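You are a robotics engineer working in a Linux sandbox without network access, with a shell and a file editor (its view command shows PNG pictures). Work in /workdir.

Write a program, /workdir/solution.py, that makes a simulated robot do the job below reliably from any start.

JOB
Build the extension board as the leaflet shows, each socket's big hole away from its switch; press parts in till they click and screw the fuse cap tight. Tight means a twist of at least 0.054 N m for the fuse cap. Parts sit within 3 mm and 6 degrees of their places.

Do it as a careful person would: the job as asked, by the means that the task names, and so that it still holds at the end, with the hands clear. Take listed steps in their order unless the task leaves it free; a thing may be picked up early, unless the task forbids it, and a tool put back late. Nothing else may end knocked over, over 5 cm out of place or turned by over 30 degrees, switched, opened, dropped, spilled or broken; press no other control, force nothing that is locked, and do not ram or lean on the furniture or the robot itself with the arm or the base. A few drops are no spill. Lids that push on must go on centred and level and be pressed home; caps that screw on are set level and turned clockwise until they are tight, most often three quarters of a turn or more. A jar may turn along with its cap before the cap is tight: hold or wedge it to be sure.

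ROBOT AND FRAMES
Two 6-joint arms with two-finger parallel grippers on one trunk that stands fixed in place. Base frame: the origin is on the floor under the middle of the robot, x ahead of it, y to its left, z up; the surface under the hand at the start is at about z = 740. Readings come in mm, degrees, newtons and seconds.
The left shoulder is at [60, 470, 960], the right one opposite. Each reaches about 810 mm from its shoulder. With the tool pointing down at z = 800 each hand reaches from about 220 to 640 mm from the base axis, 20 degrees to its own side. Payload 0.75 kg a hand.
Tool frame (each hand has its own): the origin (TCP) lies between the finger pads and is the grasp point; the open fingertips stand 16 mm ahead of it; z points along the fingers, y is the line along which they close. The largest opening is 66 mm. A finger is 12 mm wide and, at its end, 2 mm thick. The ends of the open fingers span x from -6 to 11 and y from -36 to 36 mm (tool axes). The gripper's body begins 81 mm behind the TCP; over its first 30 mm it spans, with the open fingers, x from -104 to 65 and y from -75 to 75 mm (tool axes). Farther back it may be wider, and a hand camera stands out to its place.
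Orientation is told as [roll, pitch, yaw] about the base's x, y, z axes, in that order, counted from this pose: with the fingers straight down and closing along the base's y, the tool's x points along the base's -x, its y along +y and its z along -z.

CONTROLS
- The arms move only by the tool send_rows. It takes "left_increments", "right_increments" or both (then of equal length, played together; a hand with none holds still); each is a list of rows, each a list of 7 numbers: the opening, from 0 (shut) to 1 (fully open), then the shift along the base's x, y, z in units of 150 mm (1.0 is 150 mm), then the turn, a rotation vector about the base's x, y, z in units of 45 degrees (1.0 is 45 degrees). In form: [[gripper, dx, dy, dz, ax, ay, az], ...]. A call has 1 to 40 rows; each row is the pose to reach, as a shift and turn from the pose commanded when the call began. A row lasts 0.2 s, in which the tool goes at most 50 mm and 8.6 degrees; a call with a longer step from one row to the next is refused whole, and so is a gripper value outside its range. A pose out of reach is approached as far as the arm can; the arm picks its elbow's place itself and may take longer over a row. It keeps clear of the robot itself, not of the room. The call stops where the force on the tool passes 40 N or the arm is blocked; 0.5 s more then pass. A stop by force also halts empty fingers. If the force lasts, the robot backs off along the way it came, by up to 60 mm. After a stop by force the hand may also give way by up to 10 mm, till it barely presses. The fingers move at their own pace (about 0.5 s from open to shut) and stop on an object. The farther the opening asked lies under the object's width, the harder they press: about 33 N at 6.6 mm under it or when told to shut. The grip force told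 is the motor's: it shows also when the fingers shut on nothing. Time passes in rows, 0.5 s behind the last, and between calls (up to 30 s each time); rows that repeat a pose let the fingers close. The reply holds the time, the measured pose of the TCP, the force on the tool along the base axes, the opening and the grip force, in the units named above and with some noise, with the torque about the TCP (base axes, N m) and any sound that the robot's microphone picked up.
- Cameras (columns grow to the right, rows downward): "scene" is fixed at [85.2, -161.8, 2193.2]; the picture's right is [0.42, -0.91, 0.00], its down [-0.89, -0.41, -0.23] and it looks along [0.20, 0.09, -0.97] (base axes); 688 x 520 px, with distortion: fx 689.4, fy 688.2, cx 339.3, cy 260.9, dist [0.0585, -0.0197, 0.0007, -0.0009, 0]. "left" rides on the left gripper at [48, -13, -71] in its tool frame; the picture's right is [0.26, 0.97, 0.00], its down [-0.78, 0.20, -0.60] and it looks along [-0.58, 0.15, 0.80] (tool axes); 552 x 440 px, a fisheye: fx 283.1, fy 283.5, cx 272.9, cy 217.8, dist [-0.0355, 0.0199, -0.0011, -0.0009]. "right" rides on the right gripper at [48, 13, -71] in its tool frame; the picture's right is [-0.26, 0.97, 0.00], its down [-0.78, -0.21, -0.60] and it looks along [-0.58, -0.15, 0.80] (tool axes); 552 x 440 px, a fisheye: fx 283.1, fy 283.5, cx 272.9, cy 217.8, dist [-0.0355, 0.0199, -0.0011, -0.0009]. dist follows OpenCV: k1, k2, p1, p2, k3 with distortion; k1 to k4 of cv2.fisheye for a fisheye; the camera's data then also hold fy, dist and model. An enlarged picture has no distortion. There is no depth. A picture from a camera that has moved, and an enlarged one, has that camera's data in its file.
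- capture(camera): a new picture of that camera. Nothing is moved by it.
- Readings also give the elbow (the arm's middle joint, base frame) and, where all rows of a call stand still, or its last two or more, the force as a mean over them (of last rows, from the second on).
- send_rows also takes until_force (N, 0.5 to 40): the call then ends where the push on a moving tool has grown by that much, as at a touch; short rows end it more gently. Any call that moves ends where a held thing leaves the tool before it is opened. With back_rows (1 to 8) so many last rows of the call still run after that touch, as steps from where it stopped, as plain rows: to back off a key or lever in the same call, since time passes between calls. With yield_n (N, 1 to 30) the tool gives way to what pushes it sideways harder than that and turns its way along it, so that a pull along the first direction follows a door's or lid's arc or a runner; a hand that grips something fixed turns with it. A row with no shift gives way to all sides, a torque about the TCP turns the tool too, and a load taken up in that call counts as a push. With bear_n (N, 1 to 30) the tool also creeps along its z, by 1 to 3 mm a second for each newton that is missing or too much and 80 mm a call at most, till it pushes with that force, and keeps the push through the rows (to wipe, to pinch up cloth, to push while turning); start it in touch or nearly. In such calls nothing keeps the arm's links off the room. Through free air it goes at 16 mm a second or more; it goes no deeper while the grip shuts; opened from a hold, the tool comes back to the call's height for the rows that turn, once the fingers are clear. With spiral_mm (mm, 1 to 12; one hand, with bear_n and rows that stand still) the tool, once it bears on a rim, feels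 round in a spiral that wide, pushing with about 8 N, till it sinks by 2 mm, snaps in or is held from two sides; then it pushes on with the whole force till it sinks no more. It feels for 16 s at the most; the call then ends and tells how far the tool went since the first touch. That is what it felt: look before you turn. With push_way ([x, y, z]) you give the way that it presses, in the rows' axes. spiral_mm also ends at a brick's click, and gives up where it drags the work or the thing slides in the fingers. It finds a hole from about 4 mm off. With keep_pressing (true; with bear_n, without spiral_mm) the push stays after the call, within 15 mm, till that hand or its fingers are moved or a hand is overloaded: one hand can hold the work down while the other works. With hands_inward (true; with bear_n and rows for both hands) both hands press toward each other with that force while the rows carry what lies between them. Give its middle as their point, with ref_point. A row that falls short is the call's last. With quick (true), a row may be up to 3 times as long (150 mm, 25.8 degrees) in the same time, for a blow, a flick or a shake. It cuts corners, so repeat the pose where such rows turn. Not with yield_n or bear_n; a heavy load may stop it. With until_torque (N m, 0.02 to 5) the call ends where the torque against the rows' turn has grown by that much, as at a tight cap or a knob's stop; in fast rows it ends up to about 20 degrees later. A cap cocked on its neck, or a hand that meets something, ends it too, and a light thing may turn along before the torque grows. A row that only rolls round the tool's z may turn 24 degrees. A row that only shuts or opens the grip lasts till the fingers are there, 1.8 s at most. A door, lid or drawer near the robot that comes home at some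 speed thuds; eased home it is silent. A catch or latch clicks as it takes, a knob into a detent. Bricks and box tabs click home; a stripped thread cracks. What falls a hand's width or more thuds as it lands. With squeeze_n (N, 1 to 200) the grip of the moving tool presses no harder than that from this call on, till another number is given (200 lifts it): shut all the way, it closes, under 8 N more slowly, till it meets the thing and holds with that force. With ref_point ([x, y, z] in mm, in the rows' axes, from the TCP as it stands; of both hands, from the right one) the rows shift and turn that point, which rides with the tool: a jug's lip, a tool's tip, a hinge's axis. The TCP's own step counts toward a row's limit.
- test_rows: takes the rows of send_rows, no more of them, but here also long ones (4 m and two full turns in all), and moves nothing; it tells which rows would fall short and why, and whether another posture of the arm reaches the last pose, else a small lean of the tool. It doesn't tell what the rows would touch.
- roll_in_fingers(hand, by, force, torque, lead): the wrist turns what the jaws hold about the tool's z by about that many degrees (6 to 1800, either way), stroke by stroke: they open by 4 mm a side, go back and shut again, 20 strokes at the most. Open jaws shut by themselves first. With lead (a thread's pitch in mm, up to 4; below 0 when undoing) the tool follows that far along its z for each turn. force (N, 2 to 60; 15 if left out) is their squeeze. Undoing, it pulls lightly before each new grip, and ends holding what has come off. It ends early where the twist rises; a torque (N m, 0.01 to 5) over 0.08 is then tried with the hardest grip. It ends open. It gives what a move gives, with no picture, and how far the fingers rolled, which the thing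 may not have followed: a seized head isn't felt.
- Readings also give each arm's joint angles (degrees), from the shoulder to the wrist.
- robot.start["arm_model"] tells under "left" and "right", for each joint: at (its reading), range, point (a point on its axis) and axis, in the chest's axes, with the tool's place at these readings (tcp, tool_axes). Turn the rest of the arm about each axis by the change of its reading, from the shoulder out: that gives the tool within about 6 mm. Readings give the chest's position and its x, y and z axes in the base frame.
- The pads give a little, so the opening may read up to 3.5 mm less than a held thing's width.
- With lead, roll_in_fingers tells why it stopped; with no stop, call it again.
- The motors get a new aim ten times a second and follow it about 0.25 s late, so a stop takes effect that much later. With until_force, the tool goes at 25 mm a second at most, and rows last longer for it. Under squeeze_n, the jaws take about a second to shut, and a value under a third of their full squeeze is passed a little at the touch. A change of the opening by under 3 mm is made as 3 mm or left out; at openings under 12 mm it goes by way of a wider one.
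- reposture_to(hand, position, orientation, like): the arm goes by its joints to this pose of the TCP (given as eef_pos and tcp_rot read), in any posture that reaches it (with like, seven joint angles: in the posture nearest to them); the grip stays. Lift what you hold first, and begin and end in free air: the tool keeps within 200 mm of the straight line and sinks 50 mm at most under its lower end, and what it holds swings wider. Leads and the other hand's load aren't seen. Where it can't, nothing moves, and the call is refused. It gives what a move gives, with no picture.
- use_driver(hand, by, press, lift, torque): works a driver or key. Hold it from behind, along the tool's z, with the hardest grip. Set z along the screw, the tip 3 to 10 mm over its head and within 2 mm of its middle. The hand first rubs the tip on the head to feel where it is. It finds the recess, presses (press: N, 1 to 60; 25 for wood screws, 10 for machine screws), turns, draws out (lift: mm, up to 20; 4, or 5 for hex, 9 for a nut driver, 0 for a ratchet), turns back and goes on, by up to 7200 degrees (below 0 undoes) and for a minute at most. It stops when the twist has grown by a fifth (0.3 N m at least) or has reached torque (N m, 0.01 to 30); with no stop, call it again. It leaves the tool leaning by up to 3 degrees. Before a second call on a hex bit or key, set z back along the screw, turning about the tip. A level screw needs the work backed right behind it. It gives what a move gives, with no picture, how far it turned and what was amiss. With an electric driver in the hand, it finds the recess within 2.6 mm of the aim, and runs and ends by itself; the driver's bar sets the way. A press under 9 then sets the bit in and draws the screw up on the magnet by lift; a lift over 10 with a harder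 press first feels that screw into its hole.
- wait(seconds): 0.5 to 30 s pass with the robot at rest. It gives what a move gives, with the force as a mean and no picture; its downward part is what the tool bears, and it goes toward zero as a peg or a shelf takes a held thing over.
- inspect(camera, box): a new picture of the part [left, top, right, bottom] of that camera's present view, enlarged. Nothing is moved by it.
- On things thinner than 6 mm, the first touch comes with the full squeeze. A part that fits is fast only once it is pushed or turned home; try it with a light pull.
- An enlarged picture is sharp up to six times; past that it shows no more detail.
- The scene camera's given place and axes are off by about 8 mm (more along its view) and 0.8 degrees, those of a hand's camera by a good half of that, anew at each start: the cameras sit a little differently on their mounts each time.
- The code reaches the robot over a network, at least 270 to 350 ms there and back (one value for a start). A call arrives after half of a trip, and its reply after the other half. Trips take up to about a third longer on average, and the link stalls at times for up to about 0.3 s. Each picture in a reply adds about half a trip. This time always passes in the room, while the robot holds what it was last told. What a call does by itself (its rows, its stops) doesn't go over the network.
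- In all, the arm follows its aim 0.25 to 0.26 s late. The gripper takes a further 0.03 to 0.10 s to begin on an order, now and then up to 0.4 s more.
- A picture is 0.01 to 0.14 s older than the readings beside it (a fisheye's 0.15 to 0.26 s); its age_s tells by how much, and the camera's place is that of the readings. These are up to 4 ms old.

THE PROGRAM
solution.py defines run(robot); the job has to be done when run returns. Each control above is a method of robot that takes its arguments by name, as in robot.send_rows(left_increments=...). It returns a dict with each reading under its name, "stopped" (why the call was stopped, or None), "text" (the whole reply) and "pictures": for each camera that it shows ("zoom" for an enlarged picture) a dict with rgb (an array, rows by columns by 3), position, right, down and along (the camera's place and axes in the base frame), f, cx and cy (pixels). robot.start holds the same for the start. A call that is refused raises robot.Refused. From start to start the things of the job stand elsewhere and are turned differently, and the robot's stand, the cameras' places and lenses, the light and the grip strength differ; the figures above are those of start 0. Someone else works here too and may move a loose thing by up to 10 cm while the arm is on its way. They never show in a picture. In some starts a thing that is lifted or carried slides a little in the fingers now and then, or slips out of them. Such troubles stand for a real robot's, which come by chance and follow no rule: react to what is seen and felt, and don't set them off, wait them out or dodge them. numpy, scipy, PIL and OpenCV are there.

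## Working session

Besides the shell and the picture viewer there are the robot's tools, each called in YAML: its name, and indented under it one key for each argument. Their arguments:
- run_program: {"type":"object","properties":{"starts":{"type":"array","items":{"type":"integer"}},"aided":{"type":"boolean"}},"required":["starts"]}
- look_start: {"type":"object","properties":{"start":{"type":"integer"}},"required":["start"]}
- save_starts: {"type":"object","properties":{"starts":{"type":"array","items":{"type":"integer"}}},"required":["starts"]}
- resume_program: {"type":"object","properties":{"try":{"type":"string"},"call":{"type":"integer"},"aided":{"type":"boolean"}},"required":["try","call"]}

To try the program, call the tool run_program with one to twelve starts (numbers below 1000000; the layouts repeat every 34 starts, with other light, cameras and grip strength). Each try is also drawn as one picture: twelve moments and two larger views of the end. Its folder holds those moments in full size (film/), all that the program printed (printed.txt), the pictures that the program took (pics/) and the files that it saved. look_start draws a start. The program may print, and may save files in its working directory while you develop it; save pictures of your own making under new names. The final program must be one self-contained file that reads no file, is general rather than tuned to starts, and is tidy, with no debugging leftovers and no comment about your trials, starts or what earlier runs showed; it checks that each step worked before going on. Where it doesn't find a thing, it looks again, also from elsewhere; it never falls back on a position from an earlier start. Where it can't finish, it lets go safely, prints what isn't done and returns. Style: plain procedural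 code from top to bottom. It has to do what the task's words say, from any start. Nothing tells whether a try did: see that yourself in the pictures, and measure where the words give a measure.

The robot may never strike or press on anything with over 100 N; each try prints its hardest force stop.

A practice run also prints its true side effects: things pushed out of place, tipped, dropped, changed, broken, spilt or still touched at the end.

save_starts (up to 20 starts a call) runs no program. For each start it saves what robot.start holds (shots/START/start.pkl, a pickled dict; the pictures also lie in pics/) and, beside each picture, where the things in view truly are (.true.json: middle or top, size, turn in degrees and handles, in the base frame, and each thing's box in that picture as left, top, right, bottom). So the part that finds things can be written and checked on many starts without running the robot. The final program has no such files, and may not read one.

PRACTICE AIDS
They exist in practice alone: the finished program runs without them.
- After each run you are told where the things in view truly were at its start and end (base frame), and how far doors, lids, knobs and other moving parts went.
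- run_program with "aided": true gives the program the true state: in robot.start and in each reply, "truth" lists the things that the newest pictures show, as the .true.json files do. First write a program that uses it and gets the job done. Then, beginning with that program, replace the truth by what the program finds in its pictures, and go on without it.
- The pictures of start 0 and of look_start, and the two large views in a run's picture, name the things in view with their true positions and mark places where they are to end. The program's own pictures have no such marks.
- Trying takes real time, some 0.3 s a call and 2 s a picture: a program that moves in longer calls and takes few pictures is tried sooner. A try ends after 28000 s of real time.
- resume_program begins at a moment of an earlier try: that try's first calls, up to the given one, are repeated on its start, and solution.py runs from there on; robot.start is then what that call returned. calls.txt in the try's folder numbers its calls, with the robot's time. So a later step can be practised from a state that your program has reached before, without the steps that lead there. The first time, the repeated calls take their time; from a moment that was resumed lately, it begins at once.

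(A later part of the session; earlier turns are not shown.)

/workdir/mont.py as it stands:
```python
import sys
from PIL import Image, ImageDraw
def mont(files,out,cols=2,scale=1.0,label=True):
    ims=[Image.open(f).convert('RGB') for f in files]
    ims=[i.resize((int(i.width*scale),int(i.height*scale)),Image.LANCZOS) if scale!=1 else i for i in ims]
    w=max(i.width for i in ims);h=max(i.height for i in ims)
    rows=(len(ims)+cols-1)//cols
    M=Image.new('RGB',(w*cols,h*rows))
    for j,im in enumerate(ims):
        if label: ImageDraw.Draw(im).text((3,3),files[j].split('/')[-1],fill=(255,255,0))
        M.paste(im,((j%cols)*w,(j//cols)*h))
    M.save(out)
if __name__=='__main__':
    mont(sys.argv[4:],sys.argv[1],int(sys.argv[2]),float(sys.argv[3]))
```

```bash
cd /workdir && cat src/55_moving.py src/60_calibrating.py src/65_planning.py src/70_surveying.py
```

```text
# ---------------------------------------------------------------- moving

PARKED = {hand: backward(hand, pose(rz(-side * 97) @ DOWN, (30, side * 235, 1010)))
          for hand, side in zip(HANDS, (1, -1))}


def follow(world, arm, path, extra=0.0, pressing=False, **options):
    """Takes the joints through a path, leading each by its friction; extra is added to the aims."""
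    if arm.pop("lost", False):
        reposture(world, arm, arm["joints"] + lag(arm["joints"], 0))
        arm["target"], arm["way"] = arm["joints"], np.zeros(6)
    aims = []
    for q in path:
        arm["way"] = np.clip(arm["way"] + (q - arm["target"]) / 0.1, -1, 1)
        arm["target"] = q
        aims.append(q + lag(q, arm["way"]) + arm["bias"])
    reply = play(world, arm, np.array(aims) + extra, **options)
    if arm["held"] and arm["grip"] == 0 and arm["opening"] < arm["held width"] / 2:
        thing, arm["held"] = arm["held"], None
        thing["state"] = "lost"
        raise Setback(f"the {thing['kind']} has slipped out of the fingers")
    if reply["stopped"] and not pressing:
        raise Setback(f"the {arm['hand']} arm was stopped: {reply['stopped']}")
    return reply


def resample(arm, corners, step, ease=0):
    """Joint angles along a path with corners, about so many mm apart, the first and last steps shorter."""
    lengths = [0]
    for a, b in zip(corners, corners[1:]):
        tips = apply(true_pose(arm, np.linspace(a, b, 9)), np.zeros((1, 3)))[:, 0]
        turned = max(norm(twist_to(true_pose(arm, a), true_pose(arm, b))[3:]), 0.7 * np.abs(b - a).max())
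        lengths.append(lengths[-1] + max(np.linalg.norm(np.diff(tips, axis=0), axis=1).sum(), 6 * turned, 0.01))
    count = int(np.ceil(lengths[-1] / step)) + ease
    speeds = np.minimum(np.minimum(np.arange(count) + 1, count - np.arange(count)), ease + 1)
    stations = np.cumsum(speeds) / speeds.sum() * lengths[-1]
    return np.stack([np.interp(stations, lengths, column) for column in np.array(corners).T], 1)


def drawn_in(arm, q, up, inward):
    T = shifted(true_pose(arm, q), UP * up - rz(q[0])[:, 0] * inward)
    wanted = joints_for(arm, T)
    wanted[3:] = q[3:] + np.clip(wrap(wanted[3:] - q[3:]), -20, 20)
    return np.clip(wanted, LOWEST + 2, HIGHEST - 2)


def travel(world, arm, goal):
    """Goes to joint angles by the lowest way round that keeps well clear of everything."""
    maps, points, start = relief(world, [arm["held"]]), hand_points(arm), arm["target"]
    routes = []
    for up, inward in ((0, 0), (30, 0), (70, 20), (120, 50), (90, 120), (170, 140), (150, 230)):
        corners = [start, drawn_in(arm, start, up, inward), drawn_in(arm, goal, up, inward), goal]
        if inward > 40:
            corners[1:-1] = [drawn_in(arm, start, 40, 10), *corners[1:-1], drawn_in(arm, goal, 40, 10)]
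        gaps = clearances(maps, true_pose(arm, resample(arm, corners, 8)), points)
        routes.append((np.sum(gaps[2] < 20) + 20 * np.sum(gaps[1] < 8), len(routes), corners))
        if routes[-1][0] == 0:
            break
    arm["bias"] = np.zeros(6)
    return follow(world, arm, resample(arm, min(routes)[2], 40, ease=2))


def straight(arm, T, step):
    """Joint angles along the straight line to a pose, with short steps at both ends."""
    start = true_pose(arm, arm["target"])
    twist = twist_to(start, T)
    count = int(np.ceil(max(norm(twist[:3]), 6 * norm(twist[3:])) / step)) + 2
    shares = (1 - np.cos(np.arange(1, count + 1) / count * np.pi)) / 2
    return joints_for(arm, np.array([nudged(start, twist * share) for share in shares]))


def glide(world, arm, T, step=10.0, **options):
    return follow(world, arm, straight(arm, T, step), **options)


def miss(arm, T, points):
    """How far these points of the tool lie to the side of where they would be at T."""
    return np.linalg.norm((apply(tool_pose(arm), points) - apply(T, points))[:, :2], axis=1).max()


def arrive(world, arm, T, points, tolerance):
    """Comes down onto a pose, each joint moving as it will in the descent, and learns what is amiss."""
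    q = joints_for(arm, T)
    rise = joints_for(arm, raised(T, 8)) - q
    rise = np.where(rise < 0, -1, 1) * np.maximum(np.abs(rise), 0.4)
    for _ in range(5):
        follow(world, arm, q + rise * np.array([1, 1, 1, 0.75, 0.5, 0.3, 0.15, 0.05, 0])[:, None])
        if miss(arm, T, points) < tolerance and abs(tool_pose(arm)[2, 3] - T[2, 3]) < 2 * tolerance:
            return True
        arm["bias"] = arm["bias"] + np.clip(0.8 * (q - arm["joints"]), -1, 1)
        tolerance *= 1.15
    return False


def sink(world, arm, T, point):
    """Goes straight down till a point of the tool is as low as at T, and learns what is amiss."""
    for share in (0.7, 1, 1, 1):
        left = (apply(tool_pose(arm), point) - apply(T, point))[2]
        if left < 0.6:
            break
        lower = raised(true_pose(arm, arm["target"]), -left * share)
        follow(world, arm, np.linspace(arm["target"], joints_for(arm, lower), int(left / 2) + 2)[1:])
    q = joints_for(arm, T)
    arm["bias"], arm["target"] = arm["bias"] + arm["target"] - q, q


def set_grip(world, arm, opening, **options):
    arm["grip"] = float(np.clip(opening, 0, FULL_OPENING))
    return follow(world, arm, [arm["target"]] * 3, **options)


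def make_way(world, arm):
    """Parks the other arm."""
    for other in world["arms"].values():
        if other is not arm and norm(other["target"] - PARKED[other["hand"]]) > 10:
            travel(world, other, PARKED[other["hand"]])


ATTITUDES = np.array([rz(way) @ ry(tilt) @ rz(roll - way) @ DOWN for tilt in (0, 15, 30, 45, 60)
                      for way in range(0, 360 if tilt else 1, 20) for roll in range(0, 360, 20)])


def viewpoints(arm, maps, target, distance):
    """Joint angles from which the hand's camera sees a point past the fingers, and each view's slant."""
    eye = arm["camera"][:3, 3]
    sight = (np.array([0, 0, 90]) - eye) / norm((0, 0, 90) - eye)
    poses = pose(ATTITUDES, target - ATTITUDES @ (eye + sight * distance))
    q = joints_for(arm, poses)
    fine = np.flatnonzero(leeway(q) > 4)
    fine = fine[clearances(maps[2:], poses[fine], hand_points(arm))[0] > 25]
    return q[fine], np.arccos(-(ATTITUDES[fine] @ sight)[:, 2]) / DEG


# ---------------------------------------------------------------- calibrating the arms on the shell
# An arm's errors: six joint offsets, the shift and tilt of its foot, the shift and turn of its camera.

ERROR_SIZES = np.array([2.5, 1.5, 1.5, 4, 4, 4, 20, 20, 6, 0.4, 0.4, 4, 4, 4, 0.5, 0.5, 0.5])


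def with_errors(arm, errors):
    shoulder, eye = pose(p=SHOULDERS[arm["hand"]]), pose(p=arm["camera"][:3, 3])
    return {"offsets": errors[:6], "foot": nudged(shoulder, np.r_[errors[6:11], 0]) @ inv(shoulder),
            "lens error": nudged(eye, errors[11:]) @ inv(eye)}


def seen_at(arm, errors, view):
    """Where a view puts the shell if the arm has these errors."""
    trial = {**arm, **with_errors(arm, errors)}
    return true_pose(trial, view["joints"]) @ trial["lens error"] @ view["shell"]


def sensitivity(arm, errors, view):
    T = seen_at(arm, errors, view)
    return np.array([twist_to(T, seen_at(arm, errors + step, view)) for step in np.eye(17) * 0.01]).T / 0.01


def fit_errors(arm, errors, views, shell):
    """The errors that best explain the views, their covariance and each view's misfit."""
    for _ in range(4):
        information, pull, misfits = np.diag(ERROR_SIZES ** -2), -errors / ERROR_SIZES ** 2, []
        for view in views:
            J, residual = sensitivity(arm, errors, view), twist_to(seen_at(arm, errors, view), shell)
            weight = np.linalg.inv(2 * view["covariance"] + spread(0.4, 0.08))
            misfits.append(residual @ weight @ residual)
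            weight /= 1 + misfits[-1] / 20 * (len(views) > 4)
            information += J.T @ weight @ J
            pull += J.T @ weight @ residual
        errors = errors + np.linalg.solve(information, pull)
    return errors, np.linalg.inv(information), np.array(misfits)


def calibrate(world, arm):
    """Looks at the shell in many postures; True if the views agree."""
    shell, maps = world["board"]["pose"], relief(world)
    make_way(world, arm)
    choices = []
    for x, distance in ((-50, 200), (50, 200), (0, 280), (0, 400)):
        q, slant = viewpoints(arm, maps, apply(shell, (x, 0, 20)), distance)
        choices += list(q[(slant < 55) & (np.abs(q[:, 5]) < 130) & (np.abs(q[:, 3]) < 90)])
    choices = np.array(choices)
    errors, covariance, views, misfits = np.zeros(17), np.diag(ERROR_SIZES ** 2), [], []
    novelty = -np.abs(choices - np.median(choices, 0)).sum(1)
    for attempt in range(18):
        travel(world, arm, choices[novelty.argmax()])
        apart = np.linalg.norm((choices - choices[novelty.argmax()]) * (3, 3, 2, 1, 1.5, 0.6), axis=1)
        novelty = np.minimum(novelty, apart) if attempt else apart
        picture = hand_picture(world, arm, surroundings("shell", shell, 12 if len(views) > 3 else 40), 1000)
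        view = {"joints": arm["joints"], "shell": picture["mounted"] @ inv(picture["pose"]) @ shell}
        J = sensitivity(arm, errors, view)
        fit = locate(picture, MODELS["shell"], shell, J @ covariance @ J.T + spread(2, 0.5), [fingers(arm)])
        if fit and fit["score"] > 0.55:
            fit = refine(picture, MODELS["shell"], fit["pose"], fit["pose"], spread(20, 5), [fingers(arm)], (3, 2))
            view.update(shell=picture["mounted"] @ inv(picture["pose"]) @ fit["pose"], covariance=fit["covariance"])
            views.append(view)
            errors, covariance, misfits = fit_errors(arm, errors, views, shell)
            arm.update(with_errors(arm, errors))
            trace("view", arm["hand"], arm["joints"].round(), round(fit["score"], 2), misfits.round(), picture=picture, fits=[fit])
        if np.sum(np.less(misfits, 30)) >= 11:
            trace("errors", errors, np.sqrt(np.diag(covariance)))
            return True
    return False


# ---------------------------------------------------------------- choosing grasps
# A part that no hand can take straight to its place is put down on the way, once or twice.

HOVER = 50.0
# Ways to hold each kind: the turn of the closing line from the part's y, the width, the point between
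# the pads, how low and how far to the side of it a fingertip may go, the most tilt, and a cost.
GRIPS = {
    **{name: [(0, 7.7, (x, 0, z), 6, 99, 45, abs(x) / 25 + (z > 11) * 2) for x in (0, -26, 26, -52, 52) for z in (11, 16)]
       for name in RAIL_PLACES},
    "surge guard": [(0, 40, (0, 0, 11), 3.5, 9, 110, 0), (90, 24, (0, 0, 11), 3.5, 17, 110, 0)],
    "frame": [(0, 59.5, (-4, -26.25, 8), 4, 99, 35, 0), (0, 20.5, (-4, -6.75, 8), 4, 99, 15, 1)]
    + [(90, 15, (x, 16, 8), 4, 99, 35, 3) for x in (-30, 22)],
    "charger": [(0, 45, (0, 0, 23), 5.5, 8, 180, 0), (90, 22, (0, 0, 23), 5.5, 19, 180, 0.5)],
    "socket": [(0, 45, (0, 0, 23), 5.5, 19, 180, 0), (90, 44, (0, 0, 23), 5.5, 19, 180, 0)],
    "switch": [(0, 30, (0, 0, 23), 5.5, 8, 180, 0), (90, 22, (0, 0, 23), 5.5, 12, 180, 0)],
    "holder": [(0, 19.6, (0, 0, 23), 5.5, 7, 120, 0)],
    "lamp": [(0, 14, (0, 0, 24), 6.5, 4.7, 120, 0)],
    "cover": [(0, 56.8, (-4, -27.6, 8), 3, 99, 25, 0), (0, 15.1, (-4, -6.75, 8), 3, 99, 20, 1)]
    + [(0, 56.8, (-4, -27.6, 7), 5, 99, 35, 0.2)] + [(90, 6.6, (x, 14, 7), 5, 99, 35, 3) for x in (-30, 22)],
    "fuse": [(0, 6, (0, 0, 26), 7, 1.8, 110, 0)],
    "cap": [(0, 22.3, (0, 0, 14), 7, 9, 110, 0)],
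}


def grasps_of(kind):
    """Poses of the tool in the part's frame, with each one's width and cost."""
    poses, widths, costs = [], [], []
    for line, width, point, low, side, most, cost in GRIPS[kind]:
        for tilt in np.arange(-most, most + 1, 5):
            for flip in (0, 180):
                R = ry(tilt) @ rz(flip) @ DOWN
                T = pose(R, -R @ (0 if kind == "cap" else 2.0, 0, 9))
                tips = apply(T, TIP_POINTS[TIP_POINTS[:, 2] > 7])
                way = -np.sign(tilt) * (20 < abs(tilt) < 160)
                T = shifted(T, (-way * max((way * tips[:, 0]).max() - side, 0), 0,
                                max(-low - tips[:, 2].min(), 0) * (abs(tilt) < 115)))
                poses.append(pose(rz(line), point) @ T)
                widths.append(width)
                costs.append(cost)
    return {"poses": np.array(poses), "widths": np.array(widths), "costs": np.array(costs)}


GRASPS = {kind: grasps_of(kind) for kind in GRIPS}


def equivalents(kind, T):
    """The poses of a part that can't be told from this one."""
    if kind in ROUND and abs(T[2, 2]) > 0.7:
        return T @ pose(rz(np.arange(0, 360, 15)))
    if kind in ROUND:
        return pose(rz(heading(T[:3, 2])) @ ry(np.arccos(T[2, 2]) / DEG), T[:3, 3])[None]
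    return T @ pose(rz([0] if kind in ("socket", "frame", "cover") else [0, 180]))


def grasp_costs(arm, maps, kind, poses, spare, inserting=False):
    """The cost of each grasp on a part at each pose; infinite where the hand can't get there."""
    grasps = GRASPS[kind]
    tools = (poses[:, None] @ grasps["poses"]).reshape(-1, 4, 4)
    costs = np.full(len(tools), np.inf)
    index = np.flatnonzero(tools[:, 2, 2] < -np.cos(58 * DEG))
    q = joints_for(arm, tools[index])
    index, q = index[leeway(q) > 2], q[leeway(q) > 2]
    above = joints_for(arm, raised(tools[index], HOVER))
    room = np.minimum(leeway(q), leeway(above))
    fine = (room > 2) & (np.abs(above - q).max(1) < 30)
    index, q, room = index[fine], q[fine], room[fine]
    tilt = np.arccos(np.minimum(-tools[index, 2, 2], 1)) / DEG
    costs[index] = (tilt / 35) ** 2 + np.maximum(1 - room / 12, 0) ** 2 * 3 + np.maximum(1 - q[:, 4] / 35, 0) * 4
    if inserting:
        eye = apply(tools[index], arm["camera"][None, :3, 3])[:, 0] - tools[index, :3, 3]
        costs[index] += np.maximum(0.65 - eye[:, 2] / np.linalg.norm(eye, axis=1), 0) * 12
    widths = np.resize(grasps["widths"], len(tools))
    for width in np.unique(widths):
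        some, opening = index[widths[index] == width], min(width + 2 * spare, FULL_OPENING)
        points = np.vstack([opened(ROOT_POINTS, opening), BODY_POINTS])
        tips = clearances(maps[:2], tools[some], opened(TIP_POINTS, opening))
        body = clearances(maps[1:], tools[some], points)
        close = tools[some, 0, 3] < 360
        costs[some[close][near_stand(arm, q[widths[index] == width][close], points)]] = np.inf
        costs[some] += np.where((tips[0] < 1) | (body[0] < 4), np.inf,
                                1.5 * (tips[1] < 1) + 3 * np.clip(1 - body[1] / 15, 0, 1))
    return costs.reshape(len(poses), -1)


def options(world, maps, kind, poses, spare, inserting=False):
    """For each of these poses, the cost of each grasp of each hand, and the equivalent pose that has it."""
    variants = [equivalents(kind, T) for T in poses]
    ends = np.cumsum([len(group) for group in variants])[:-1]
    costs = np.hstack([grasp_costs(world["arms"][hand], maps, kind, np.vstack(variants), spare, inserting)
                       for hand in HANDS])
    groups = np.split(costs, ends)
    return (np.array([group.min(0) for group in groups]),
            [group[cost.argmin(0)] for group, cost in zip(variants, groups)])


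def stopovers(world, maps, thing, count):
    """Free poses on the table at which a part could be put down."""
    kind, rng = thing["kind"], np.random.default_rng(world["moves"])
    rests = [(0, 0), (82.9, 0)] if kind in ("switch", "charger") else RESTS[kind][:1]
    spots = rng.uniform((230, -350, TABLE), (620, 480, TABLE), (40000, 3))
    spots[::2] = rng.uniform((230, -130, TABLE), (480, 130, TABLE), (20000, 3))
    poses = pose(rz(rng.uniform(0, 360, len(spots))), spots)
    poses = poses @ np.array([resting(kind, rest) for rest in rests])[rng.integers(len(rests), size=len(spots))]
    low, high = bounds(kind)
    body = np.array(np.meshgrid(*(np.linspace(a, b, int((b - a) / 16) + 2) for a, b in zip(low, high)))).reshape(3, -1).T
    blocked = np.where((maps[2] > TABLE + 1) | ~world["table"], 1e4, 0).astype(np.float32)
    poses = poses[clearances([blocked], poses, apply(np.eye(4), [middle(kind)]))[0] > 0]
    return poses[clearances([blocked], poses, body)[0] > 0][:count]


def plan_move(world, thing, goal, upright=False):
    """The next move of a part on its way to the goal; None if there is no way."""
    kind, maps = thing["kind"], relief(world, [thing])
    grasps = GRASPS[kind]
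    extra = np.tile(grasps["costs"], 2)
    (start,), (starts,) = options(world, maps, kind, [thing["pose"]], 5)
    (end,), (ends,) = options(world, maps, kind, [goal], 2.5, inserting=True)
    if upright:
        end = end + np.where(np.tile(grasps["poses"][:, 2, 2], 2) < -0.999, 0, np.inf)
    total, target, final = start + end + extra, ends, True
    if total.min() > 7:
        poses = stopovers(world, maps, thing, 150 if kind in ROUND else 400)
        costs, variants = options(world, maps, kind, poses, 5) if len(poses) else (np.zeros((0, len(end))), [])
        rest_of_way = (costs + end + extra).min(1)
        if len(poses) and (costs + start + rest_of_way[:, None]).min() > 8:
            onward = (costs + extra + rest_of_way[:, None]).min(0) + 4
            rest_of_way = np.minimum(rest_of_way, (costs + onward).min(1))
        detours = costs + start + extra + rest_of_way[:, None] + 4
        if len(poses) and detours.min() < total.min():
            best = detours.min(1).argmin()
            total, target, final = detours[best], variants[best], False
    best = total.argmin()
    if not np.isfinite(total[best]):
        return None
    hand, number = divmod(best, len(grasps["poses"]))
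    return {"arm": world["arms"][HANDS[hand]], "grasp": grasps["poses"][number], "width": grasps["widths"][number],
            "from": starts[best], "to": target[best], "final": final, "cost": total[best]}


# ---------------------------------------------------------------- the map of the table

def survey(world):
    """Maps the table with the scene camera while both arms are parked."""
    view = add_contrast(top_view(scene_tiles(world), WORK_LOW, WORK_HIGH))
    return read_survey(world, view)


def read_survey(world, view):
    things = find_things(view, {"shell": 1, "cover": 1, "frame": 1, "block": 1})
    world["leaflet"] = find_leaflet(view)
    things += find_things(view, {kind: count for kind, count in COUNTS.items() if kind not in ("shell", "cover", "frame", "block")})
    world["things"], world["board"] = things, things[0]
    pixels = np.stack(np.meshgrid(np.arange(MAP_SIZE[1]), np.arange(MAP_SIZE[0])), -1)
    spots = np.concatenate([pixels[..., ::-1] + MAP_LOW, np.full((*MAP_SIZE, 1), TABLE)], -1)
    pixels = project(view, spots)[0].astype(np.float32)
    world["table"] = cv2.remap(cv2.erode(view["on table"], np.ones((31, 31))), pixels, None, cv2.INTER_NEAREST) > 0
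    world["wall"] = max(max(surroundings(thing["kind"], thing["pose"], 0)[:, 1].max() for thing in things) + 30,
                        world["board"]["pose"][1, 3] + 530)
    world["room"] = room_heights(world)


def remap(world):
    for arm in world["arms"].values():
        travel(world, arm, PARKED[arm["hand"]])
    view = add_contrast(top_view(scene_tiles(world), WORK_LOW, WORK_HIGH))
    kept = [thing for thing in world["things"] if thing is world["board"] or thing["state"] == "seated"
            or thing["state"] == "loose" and likeness(view, thing["kind"], thing["pose"]) > 0.5]
    for thing in kept:
        cover_up(view, silhouette(view, thing))
    find_leaflet(view)
    wanted = {kind: count - sum(thing["kind"] == kind for thing in kept) for kind, count in COUNTS.items()}
    found = find_things(view, {kind: count for kind, count in wanted.items() if count})
    world["things"] = kept + found
    trace("remap", wanted, [(t["kind"], t["pose"][:2, 3].round()) for t in found])
```

```bash
cd /workdir && cat src/75_handling.py src/80_inserting.py dev/ins.py dev/e12.py dev/tracing.py dev/vutil.py
```

```text
# ---------------------------------------------------------------- looking closely, picking up, putting down

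def neighbours(world, thing, reach=200):
    return [(MODELS[other["kind"]], other["pose"]) for other in world["things"]
            if other is not thing and other["state"] in STANDING and norm(centre_of(other) - centre_of(thing)) < reach]


def about(T, point, shift, turn, axes=np.eye(3)):
    """Covariance of the pose T from doubts that are told at a point and in axes of their own."""
    L = lever(T[:3, 3] - point) @ np.kron(np.eye(2), axes)
    return L @ spread(shift, turn) @ L.T


def look_at(world, arm, thing, doubt):
    """The pose of a loose thing as this hand sees it; None if it isn't near its place on the map."""
    kind, T = thing["kind"], thing["pose"]
    picture = hand_picture(world, arm, surroundings(kind, T, 8 + 2 * doubt))
    if picture is None:
        return None
    others = [fingers(arm), *neighbours(world, thing)]
    swing = min(1.2 * doubt, 60 * doubt / np.ptp(bounds(kind), axis=0).max())
    fits = [locate(picture, MODELS[kind], guess,
                   about(guess, centre_of(thing), (doubt, doubt, 1.5), (0.6, 0.6, swing)), others)
            for guess in lookalikes(kind, T)]
    fit = max(filter(None, fits), key=lambda fit: fit["score"], default=None)
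    trace("look", kind, [round(fit["score"], 2) for fit in fits if fit], fit and twist_to(T, fit["pose"]), picture=picture, fits=[fit])
    return fit["pose"] if fit and fit["score"] > 0.5 else None


def held_pose(arm):
    return tool_pose(arm) @ arm["in hand"]


def look_in_hand(arm, picture):
    """Finds how the part lies between the fingers: as it was taken, or else after a slide."""
    thing, tool = arm["held"], tool_pose(arm)
    T, fits = tool @ inv(arm["grasp"]), []
    for shift, swing, handicap in ((1.5, 1, 0), (4, 6, 0.06)):
        covariance = about(T, apply(tool, (2, 0, 11)), (shift, 0.6, shift), (0.7, swing, 0.7), tool[:3, :3])
        fit = locate(picture, MODELS[thing["kind"]], T, covariance, [fingers(arm)], good=0.9)
        if fit:
            fits.append({**fit, "score": fit["score"] - handicap})
    fit = max(fits, key=lambda fit: fit["score"], default=None)
    trace("in hand", thing["kind"], [round(fit["score"], 2) for fit in fits], fit and twist_to(inv(arm["grasp"]), inv(tool) @ fit["pose"]), picture=picture, fits=[fit])
    if not fit or fit["score"] < 0.5:
        raise Setback(f"the {thing['kind']} isn't seen between the fingers")
    arm["in hand"] = inv(tool) @ fit["pose"]


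def pick_up(world, thing, move, seen):
    arm, kind = move["arm"], thing["kind"]
    T = seen @ inv(thing["pose"]) @ move["from"] @ move["grasp"]
    arrive(world, arm, raised(T, 18), np.array([(0, 0, 12)]), 1.0)
    glide(world, arm, T, 4)
    trace("at grasp", twist_to(T, tool_pose(arm)), arm["force"])
    if tool_pose(arm)[2, 3] - T[2, 3] > 4:
        raise Setback(f"the fingers don't get down round the {kind}")
    set_grip(world, arm, 0)
    trace("shut", arm["opening"], move["width"], twist_to(T, tool_pose(arm)), arm["force"])
    if not -4 < arm["opening"] - move["width"] < 5:
        set_grip(world, arm, min(arm["opening"], move["width"]) + 10)
        raise Setback(f"the fingers haven't shut on the {kind}")
    arm.update({"held": thing, "grasp": move["grasp"], "in hand": inv(move["grasp"]), "held width": arm["opening"]})
    thing["state"] = "held"
    glide(world, arm, raised(T, HOVER))
    if np.ptp(bounds(kind), axis=0).max() > 100:
        look_in_hand(arm, hand_picture(world, arm, surroundings(kind, held_pose(arm), 8), 1000))


def let_go(world, arm, spare):
    thing = arm["held"]
    thing["pose"], thing["state"], arm["held"] = held_pose(arm), "loose", None
    set_grip(world, arm, arm["opening"] + 2 * spare + 2)


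def put_down(world, arm, target):
    thing = arm["held"]
    travel(world, arm, joints_for(arm, raised(target @ arm["grasp"], HOVER)))
    look_in_hand(arm, hand_picture(world, arm, surroundings(thing["kind"], held_pose(arm), 10)))
    T = target @ inv(arm["in hand"])
    glide(world, arm, raised(T, 8))
    glide(world, arm, raised(T, -2), 3)
    trace("put down", twist_to(T, tool_pose(arm)), arm["force"])
    let_go(world, arm, 5)
    thing["pose"] = target
    glide(world, arm, raised(T, HOVER))


def fetch(world, thing, goal, upright=False):
    """Gets a part into a hand that can bring it to the goal."""
    for _ in range(6):
        world["moves"] += 1
        move = plan_move(world, thing, goal, upright)
        if move is None:
            raise Setback(f"no hand can get at the {thing['kind']}")
        arm = move["arm"]
        trace("plan", thing["kind"], arm["hand"], move["final"], round(move["cost"], 1), move["width"], move["to"][:3, 3], "tilts", [round(angle_between(-(move[end] @ move["grasp"])[:3, 2], UP)) for end in ("from", "to")])
        make_way(world, arm)
        arm["grip"] = min(move["width"] + 10, FULL_OPENING)
        travel(world, arm, joints_for(arm, raised(move["from"] @ move["grasp"], HOVER)))
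        seen = look_at(world, arm, thing, 6)
        if seen is None:
            thing["state"] = "lost"
            raise Setback(f"the {thing['kind']} isn't where it was")
        if norm(twist_to(thing["pose"], seen)[3:]) > 25:
            thing["pose"] = seen
            continue
        pick_up(world, thing, move, seen)
        if move["final"]:
            return move
        put_down(world, arm, move["to"])
    raise Setback(f"the {thing['kind']} doesn't come into a good grip")


# ---------------------------------------------------------------- putting parts in
# A part is tilted so that one corner of its foot dips into the hole, with room to spare. The corner is
# then moved against the hole's walls, and the part is righted as it goes down along them.

STEPS = [(name, at(20, y, 6)) for name, (y, _) in RAIL_PLACES.items()]
STEPS += [("surge guard", at(-108, 0, 6)), ("frame", at(0, 0, 30)), ("charger", at(-106, 24, 25))]
STEPS += [("socket", at(x, 24, 25)) for x in COLUMNS] + [("switch", at(x, -30, 25)) for x in COLUMNS]
STEPS += [("holder", at(-113, -30, 25)), ("lamp", at(-86, -30, 25)), ("cover", at(0, 0, 41))]
# Each kind's foot: its length and width, how deep it goes in, and how much the tilt lifts its far sides.
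FEET = {**{name: (200, 12, 7, 6) for name in RAIL_PLACES}, "surge guard": (24, 40, 5.5, 6),
        "frame": (260, 104, 4, 6), "charger": (18, 40, 16, 6.5), "socket": (36, 40, 16, 6.5),
        "switch": (18, 25, 16, 6.5), "holder": (14, 14, 16, 6), "lamp": (10, 10, 16, 6),
        "cover": (200, 100, 12, 6), "fuse": (6, 6, 24, 6)}


def board_model(world):
    faces = list(FACES["shell"])
    for thing in world["things"]:
        if thing["state"] == "seated":
            faces += placed(FACES[thing["kind"]], thing["place"])
    return solid(faces)


def move_board(world, T):
    world["board"]["pose"] = T
    for thing in world["things"]:
        if thing["state"] == "seated":
            thing["pose"] = T @ thing["place"]


def look_at_board(world, arm, picture, place, doubt):
    T = world["board"]["pose"]
    others = [fingers(arm)] + ([(MODELS[arm["held"]["kind"]], held_pose(arm))] if arm["held"] else [])
    covariance = about(T, apply(T, place[:3, 3]), (doubt, doubt, 1.0), (0.3, 0.3, doubt / 3))
    fit = locate(picture, board_model(world), T, covariance, others)
    trace("board", fit and round(fit["score"], 2), fit and twist_to(T @ place, fit["pose"] @ place), picture=picture, fits=[fit])
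    if not fit or fit["score"] < 0.45:
        raise Setback("the board isn't where it was")
    move_board(world, fit["pose"])


def line_up(world, arm, place, doubt, margin):
    """Finds the held part and the board in one picture."""
    kind = arm["held"]["kind"]
    low, high = bounds(kind)
    rim = frame_points(low[0] - margin, high[0] + margin, low[1] - margin, high[1] + margin, FEET[kind][2], 30)
    picture = hand_picture(world, arm, np.vstack([surroundings(kind, held_pose(arm), 6),
                                                  apply(world["board"]["pose"] @ place, rim)]))
    look_in_hand(arm, picture)
    look_at_board(world, arm, picture, place, doubt)


def corners_of(kind):
    """The ways in which the foot of a part can lead: toward its corners, or all round."""
    if kind in ROUND:
        return list(rz(np.arange(0, 360, 45))[:, :2, 0])
    return [np.array(signs) for signs in ((1, 1), (-1, 1), (-1, -1), (1, -1))]


def dipped(kind, corner, sideways, depth, tilt):
    """The pose, from its seat, of a tilted part whose corner lies so far beyond its place and under the rim."""
    length, width, guide, rise = FEET[kind]
    angles = np.minimum(np.arcsin(rise / np.array([length, width])) / DEG, 23) * corner * tilt
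    point = np.r_[corner * (length, width) / 2, 0]
    return pose(rot((-angles[1], angles[0], 0)), point + np.r_[corner * sideways, guide - depth]) @ pose(p=-point)


def best_corner(world, arm, place, tried):
    """The corner with which the hand has most room, and that rather pushes the board back than away."""
    kind, seat = arm["held"]["kind"], world["board"]["pose"] @ place
    maps, corners = relief(world), corners_of(kind)
    tools = np.array([seat @ dipped(kind, corner, 0, 4, 1) @ inv(arm["in hand"]) for corner in corners])
    q, final = joints_for(arm, tools), joints_for(arm, seat @ inv(arm["in hand"]))
    tips = clearances(maps[:1], tools, opened(TIP_POINTS, arm["opening"]))[0]
    points = np.vstack([opened(ROOT_POINTS, arm["opening"]), BODY_POINTS])
    body = clearances(maps[1:2], tools, points)[0]
    drift = seat[:2, :2].T @ (world["board"]["pose"] - world["home"])[:2, 3]
    eye = apply(tools, arm["camera"][None, :3, 3])[:, 0] - tools[:, :3, 3]
    costs = (np.abs(q - final).max(1) / 15 + np.maximum(6 - leeway(q), 0) * 3 + np.maximum(1 - tips, 0)
             + np.maximum(6 - body, 0) * 3 + 50 * near_stand(arm, q, points) + np.array(corners) @ drift / 10
             + np.maximum(0.65 - eye[:, 2] / np.linalg.norm(eye, axis=1), 0) * 12
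             + [2 * sum(np.array_equal(corner, other) for other in tried) for corner in corners])
    trace("corners", costs, leeway(q).round(), tips.round(), body.round())
    return corners[costs.argmin()]


def height_left(world, arm, place):
    """How far the highest corner of the held part's foot stands above its seat."""
    length, width = FEET[arm["held"]["kind"]][:2]
    return apply(inv(world["board"]["pose"] @ place) @ held_pose(arm), level(rectangle(length, width), 0))[:, 2].max()


def work_in(world, arm, place, corner):
    """Takes the held part from above its hole down into it; True if it went in."""
    kind = arm["held"]["kind"]
    length, width, guide, _ = FEET[kind]
    spare, over, depth = 2.2, 2.0, min(3.3, 0.6 * guide)

    def tool(*stage):
        return world["board"]["pose"] @ place @ dipped(kind, corner, *stage) @ inv(arm["in hand"])

    glide(world, arm, tool(-spare, -8, 1), 15)
    line_up(world, arm, place, 2, 25)
    point = apply(arm["in hand"], np.r_[corner * (length, width) / 2, 0])
    arrive(world, arm, tool(-spare, -3, 1), np.array([point, arm["in hand"][:3, 3]]), 1.0)
    trace("above", corner, cstate(world, arm, place, corner))
    sink(world, arm, tool(-spare, depth, 1), point)
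    trace("dipped", cstate(world, arm, place, corner))
    # Stages: sideways in x and y, depth, tilt along x and y, push along x and y, and the rows that it takes.
    stages = [(-spare, -spare, depth, 1, 1, 0, 0, 0)]
    if length > 100:
        stages += [(over, -spare, depth, 1, 1, 1, 0, 3), (over, -spare, depth, 0, 1, 1, 0, 3)]
    stages += [(over, over, depth, length < 100, 1, 1, 1, 3), (over, over, min(guide, 9), 0, 0, 1, 1, 8),
               (0, 0, guide + 1, 0, 0, 0, 0, 3)]
    for a, b in zip(stages, stages[1:]):
        rows = np.linspace(a, b, b[-1] + 1)[1:]
        path = joints_for(arm, np.array([tool(row[:2], row[2], row[3:5]) for row in rows]))
        pushes = (rows[:, 5:7] * corner * 0.4) @ (world["board"]["pose"] @ place)[:3, :2].T
        follow(world, arm, path, [strain(arm, q, apply(true_pose(arm, q), point), push) for q, push in zip(path, pushes)])
        trace("stage", cstate(world, arm, place, corner), arm["force"])
    line_up(world, arm, place, 3, 25)
    trace("in?", round(height_left(world, arm, place), 1), off(world, arm, place))
    return height_left(world, arm, place) < max(guide - 2.5, 0.6 * guide)


def press(world, arm, point, forces):
    """Pushes down at a point, harder each time, till something clicks."""
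    push, before = strain(arm, arm["target"], point, -UP), 0
    for force in forces:
        ramp = np.r_[np.linspace(before, force, 5)[1:], force]
        reply, before = follow(world, arm, [arm["target"]] * 5, np.outer(ramp, push), pressing=True), force
        trace("press", force, twist_to(true_pose(arm, arm["target"]), tool_pose(arm)), arm["force"])
        if "click" in reply["text"] or reply["stopped"]:
            break
    follow(world, arm, [arm["target"]] * 2, pressing=True)
    return "click" in reply["text"]


def insert(world, move):
    arm = move["arm"]
    thing, place, tried = arm["held"], inv(world["board"]["pose"]) @ move["to"], []
    kind = thing["kind"]
    travel(world, arm, joints_for(arm, raised(move["to"] @ move["grasp"], HOVER)))
    line_up(world, arm, place, 4, 45)
    checkpoint(world, "above%d" % world["step"])
    for _ in range(6):
        tried.append(best_corner(world, arm, place, tried))
        if work_in(world, arm, place, tried[-1]):
            break
        glide(world, arm, raised(tool_pose(arm), 10))
    else:
        raise Setback(f"the {kind} doesn't go in")
    glide(world, arm, raised(world["board"]["pose"] @ place @ inv(arm["in hand"]), -1), 3)
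    clicked = press(world, arm, apply(world["board"]["pose"] @ place, middle(kind)), (6,) if kind in RAIL_PLACES else (6, 12, 18, 24, 30))
    trace("pressed", clicked, off(world, arm, place))
    let_go(world, arm, 2.5)
    glide(world, arm, raised(true_pose(arm, arm["target"]), HOVER))
    thing.update(state="seated", place=place, pose=world["board"]["pose"] @ place)
    picture = hand_picture(world, arm, surroundings(kind, thing["pose"], 25))
    look_at_board(world, arm, picture, place, 2)
    fit = locate(picture, MODELS[kind], thing["pose"], spread(1.5, 1), [fingers(arm), *neighbours(world, thing)])
    trace("check", round(fit["score"], 2), twist_to(np.eye(4), inv(thing["pose"]) @ fit["pose"]), picture=picture, fits=[fit])


def off(world,arm,place): 
    P=inv(world['board']['pose']@place)@held_pose(arm);return np.r_[P[:3,3],rotvec(P[:3,:3])]
def cstate(world,arm,place,sg):
    a,b,guide,_=FEET[arm['held']['kind']]
    M=inv(world['board']['pose']@place)@held_pose(arm);c=np.r_[sg*(a,b)/2,0]
    p=apply(M,c)-c
    return np.r_[p[:2]*np.sign(sg),guide-p[2],rotvec(M[:3,:3])]
def go(world,first,last):
    world.setdefault('home',world['board']['pose'])
    for world['step'] in range(first,last):
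        kind,place=STEPS[world['step']]
        print('=====',world['step'],kind)
        for attempt in range(3):
            try:
                thing=[t for t in world['things'] if t['kind']==kind and t['state']=='loose'][0]
                move=fetch(world,thing,world['board']['pose']@place)
                insert(world,move)
                break
            except Setback as e:
                print('SETBACK',e)
                if any(a['held'] for a in world['arms'].values()): return
                for a in world['arms'].values():
                    if tool_pose(a)[2,3]<850: glide(world,a,raised(tool_pose(a),50))
                remap(world)
        else: return
        checkpoint(world,'done%d'%world['step'])
def run(robot):
    world=restore(robot,'/workdir/runs/013_start0/ck_cal.pkl')
    go(world,0,6)
import pickle,time,os,sys
from PIL import Image
np.set_printoptions(precision=2,suppress=True,linewidth=220)
TRACE={'n':0,'world':None}
def trace(*a,picture=None,fits=()):
    tag=''
    if picture is not None:
        TRACE['n']+=1;tag='#%d'%TRACE['n']
        im=(255*(picture['rgb']/255.)**.7).astype(np.uint8)
        for r in fits:
            if r is None: continue
            px=project(picture,apply(r['pose'],r['edges']['points']))[0]
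            for (u,v),m in zip(px,r['matched']):
                cv2.circle(im,(int(round(u)),int(round(v))),1,(0,255,0) if m>.5 else (255,0,255),-1)
        Image.fromarray(im).save('o%03d.jpg'%TRACE['n'],quality=88)
        pickle.dump({'jpg':cv2.imencode('.jpg',picture['rgb'],[1,96])[1],**{k:v for k,v in picture.items() if k not in('rgb','smooth')},
           'fits':[r and r['pose'] for r in fits],'tag':a[:2],'arms':{h:{k:v for k,v in arm.items() if k!='lens'} for h,arm in TRACE['world']['arms'].items()},
           'things':TRACE['world']['things']},open('p%03d.pkl'%TRACE['n'],'wb'))
    print('[%d]'%TRACE['world']['robot'].calls,*[str(x).replace('np.float64','') for x in a],tag,flush=True)
KNOWN=('time_s','eef_pos','tcp_rot','wrist_force','mean force','moment','opening','gripper_force','joint angles','elbow','chest position','chest axes','stops so far')
class Counted:
    def __init__(s,robot,calls=0): s.r=robot;s.calls=calls;s.start=robot.start;s.Refused=robot.Refused;s.last=robot.start
    def __getattr__(s,name):
        def f(**k):
            r=getattr(s.r,name)(**k);s.calls+=1;s.last=r
            extra=[l for l in r['text'].split('\n') if l.split(':')[0].replace('left_','').replace('right_','') not in KNOWN and 'joints allow' not in l and name!='inspect']
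            if extra: print('[%d] ROBOT'%s.calls,name,' | '.join(extra)[:400])
            return r
        return f
def checkpoint(world,name):
    pickle.dump({**{k:v for k,v in world.items() if k not in('robot','room','table')},'table':np.packbits(world['table']),'calls':world['robot'].calls,'start':{'pictures':{'scene':world['robot'].start['pictures']['scene']}}},open('ck_%s.pkl'%name,'wb'))
    print('CHECKPOINT',name,world['robot'].calls)
def restore(robot,f):
    w=pickle.load(open(f,'rb'));w['robot']=Counted(robot,w['calls']);w['robot'].start=w['start'];TRACE['world']=w
    w['table']=np.unpackbits(w['table']).reshape(MAP_SIZE)>0;w['room']=room_heights(w);take_readings(w,robot.start);return w
import json,sys,pickle,time
from PIL import Image
import os,glob
for f in sorted(glob.glob('/workdir/src/[0-9]*.py')):
    exec(compile(open(f).read(),f,'exec'))
np.set_printoptions(precision=2,suppress=True,linewidth=200)
def mkpic(p):
    rgb=p['rgb']
    return {'rgb':rgb,'f':p['f'],'centre':np.array([p['cx'],p['cy']])-0.5,'smooth':cv2.GaussianBlur(rgb.astype(np.float32),(0,0),1.0),
      'pose':pose(Rotation.from_matrix(np.array([p['right'],p['down'],p['along']]).T).as_matrix(),p['position'])}
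def loadpic(f):
    p=json.load(open(f[:-4]+'.json'));p['rgb']=np.array(Image.open(f).convert('RGB'));return mkpic(p)
def overlay(pic,fits,gamma=.7):
    im=(255*(pic['rgb']/255.)**gamma).astype(np.uint8)
    for r in fits:
        if r is None: continue
        px=project(pic,apply(r['pose'],r['edges']['points']))[0]
        for (u,v),m in zip(px,r['matched']):
            cv2.circle(im,(int(round(u)),int(round(v))),1,(0,255,0) if m>.5 else (255,0,255),-1)
    return im
def wire(pic,things,gamma=.7,im=None,col=(255,255,0)):
    if im is None: im=(255*(pic['rgb']/255.)**gamma).astype(np.uint8)
    h,w=im.shape[:2]
    n,f,c,o,s=draw(pic,things,(0,0,w,h));s=s[f]
    e=np.zeros((h,w),bool);e[:,:-1]|=s[:,1:]!=s[:,:-1];e[:-1]|=s[1:]!=s[:-1]
    im[e]=col;return im
def rectify(pic,T,z,ra,rb,s,grid=10,gamma=.7):
    A,B=np.meshgrid(np.arange(ra[0],ra[1],1/s),np.arange(rb[1],rb[0],-1/s))
    uv=project(pic,apply(T,np.stack([A,B,np.full(A.shape,z)],-1)))[0].astype(np.float32)
    im=cv2.remap(pic['rgb'],uv[...,0],uv[...,1],cv2.INTER_CUBIC)
    im=(255*(im/255.)**gamma).astype(np.uint8)
    if grid:
        ov=im.copy()
        for x in range(int(np.ceil(ra[0]/grid))*grid,ra[1],grid):
            cv2.line(ov,(int((x-ra[0])*s),0),(int((x-ra[0])*s),9999),(0,255,255),1);cv2.putText(im,str(x),(int((x-ra[0])*s),10),0,.3,(255,255,0))
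        for y in range(int(np.ceil(rb[0]/grid))*grid,rb[1],grid):
            cv2.line(ov,(0,int((rb[1]-y)*s)),(9999,int((rb[1]-y)*s)),(0,255,255),1);cv2.putText(im,str(y),(0,int((rb[1]-y)*s)),0,.3,(255,255,0))
        im=cv2.addWeighted(im,.75,ov,.25,0)
    return im
def grid(ims,cols,out,scale=1):
    h=max(i.shape[0] for i in ims);w=max(i.shape[1] for i in ims);rows=(len(ims)+cols-1)//cols
    M=np.zeros((h*rows,w*cols,3),np.uint8)
    for j,i in enumerate(ims): M[j//cols*h:j//cols*h+i.shape[0],j%cols*w:j%cols*w+i.shape[1]]=i
    if scale!=1: M=cv2.resize(M,None,fx=scale,fy=scale,interpolation=cv2.INTER_AREA)
    Image.fromarray(M).save(out)
def trace(*a,**k): print(*a)
def fake_world(n):
    st=pickle.load(open(f'/workdir/shots/{n%34}/start.pkl','rb'))
    w={'arms':{h:new_arm(st,h) for h in HANDS},'moves':0};take_readings(w,st);return w
def load_world(f):
    w=pickle.load(open(f,'rb'));w['table']=np.unpackbits(w['table']).reshape(MAP_SIZE)>0;w['room']=room_heights(w);return w
```

View /workdir/start0/pics/000_scene.png

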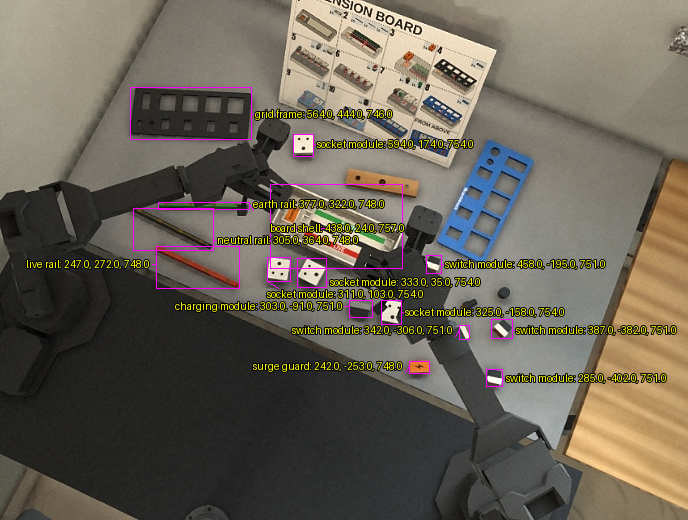

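```bash
cd /workdir && ls v | head -80; ls runs; cat dev/e11.py
```

```text
a.png
a0.png
a1.png
a7.png
b.png
c.png
m.png
m0.png
m12.png
m18.png
m24.png
m30.png
m6.png
s0.png
003_start0
004_start0
004_start1
005_start0
006_start0
007_start0
007_start13
007_start2
007_start27
007_start30
007_start6
008_start0
008_start1
009_start0
010_start0
010_start17
011_start1
011_start11
011_start14
011_start24
011_start25
011_start31
011_start32
011_start4
011_start8
011_start9
012_start0
013_start0
014_start0
015_start0
016_start0
017_start0
018_start0
019_start0
020_start0
021_start0
022_start0
023_start0
024_start0
025_start0
026_start0
027_start0
028_start0
029_start0
def run(robot):
    world=restore(robot,'/workdir/runs/013_start0/ck_cal.pkl')
    for h in HANDS: travel(world,world['arms'][h],PARKED[h])
    seen={}
    for t in world['things']:
        if t['kind'] in('holder','cap','block','cover','lamp'):
            scene_picture(world,surroundings(t['kind'],t['pose'],10))
            for x in world['robot'].last.get('truth',[]): seen[x['name']]=x
    for x in seen.values(): print({k:v for k,v in x.items() if k!='box'})
```

```bash
cd /workdir && ls runs/003_start0/pics runs/004_start0/pics runs/005_start0/pics | head -70; ls pics | head; ls start0 start0/pics
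```

```text
runs/003_start0/pics:
000_left.json
000_left.png
000_right.json
000_right.png
000_scene.json
000_scene.png
001_zoom.json
001_zoom.png
002_zoom.json
002_zoom.png
003_zoom.json
003_zoom.png
004_zoom.json
004_zoom.png
005_zoom.json
005_zoom.png
006_zoom.json
006_zoom.png
007_zoom.json
007_zoom.png
008_left.json
008_left.png

runs/004_start0/pics:
000_left.json
000_left.png
000_right.json
000_right.png
000_scene.json
000_scene.png

runs/005_start0/pics:
000_left.json
000_left.png
000_right.json
000_right.png
000_scene.json
000_scene.png
005_zoom.json
005_zoom.png
008_zoom.json
008_zoom.png
010_zoom.json
010_zoom.png
011_right.json
011_right.png
014_zoom.json
014_zoom.png
015_zoom.json
015_zoom.png
016_right.json
016_right.png
018_right.json
018_right.png
019_zoom.json
019_zoom.png
020_zoom.json
020_zoom.png
023_right.json
023_right.png
024_zoom.json
024_zoom.png
026_zoom.json
026_zoom.png
027_zoom.json
027_zoom.png
028_zoom.json
028_zoom.png
029_zoom.json
start0:
pics

start0/pics:
000_left.json
000_left.png
000_right.json
000_right.png
000_scene.json
000_scene.png
```

```bash
cd /workdir && python3 mont.py v/a.png 4 0.5 runs/003_start0/pics/00[1-7]_zoom.png
```

```text
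(no output)
```

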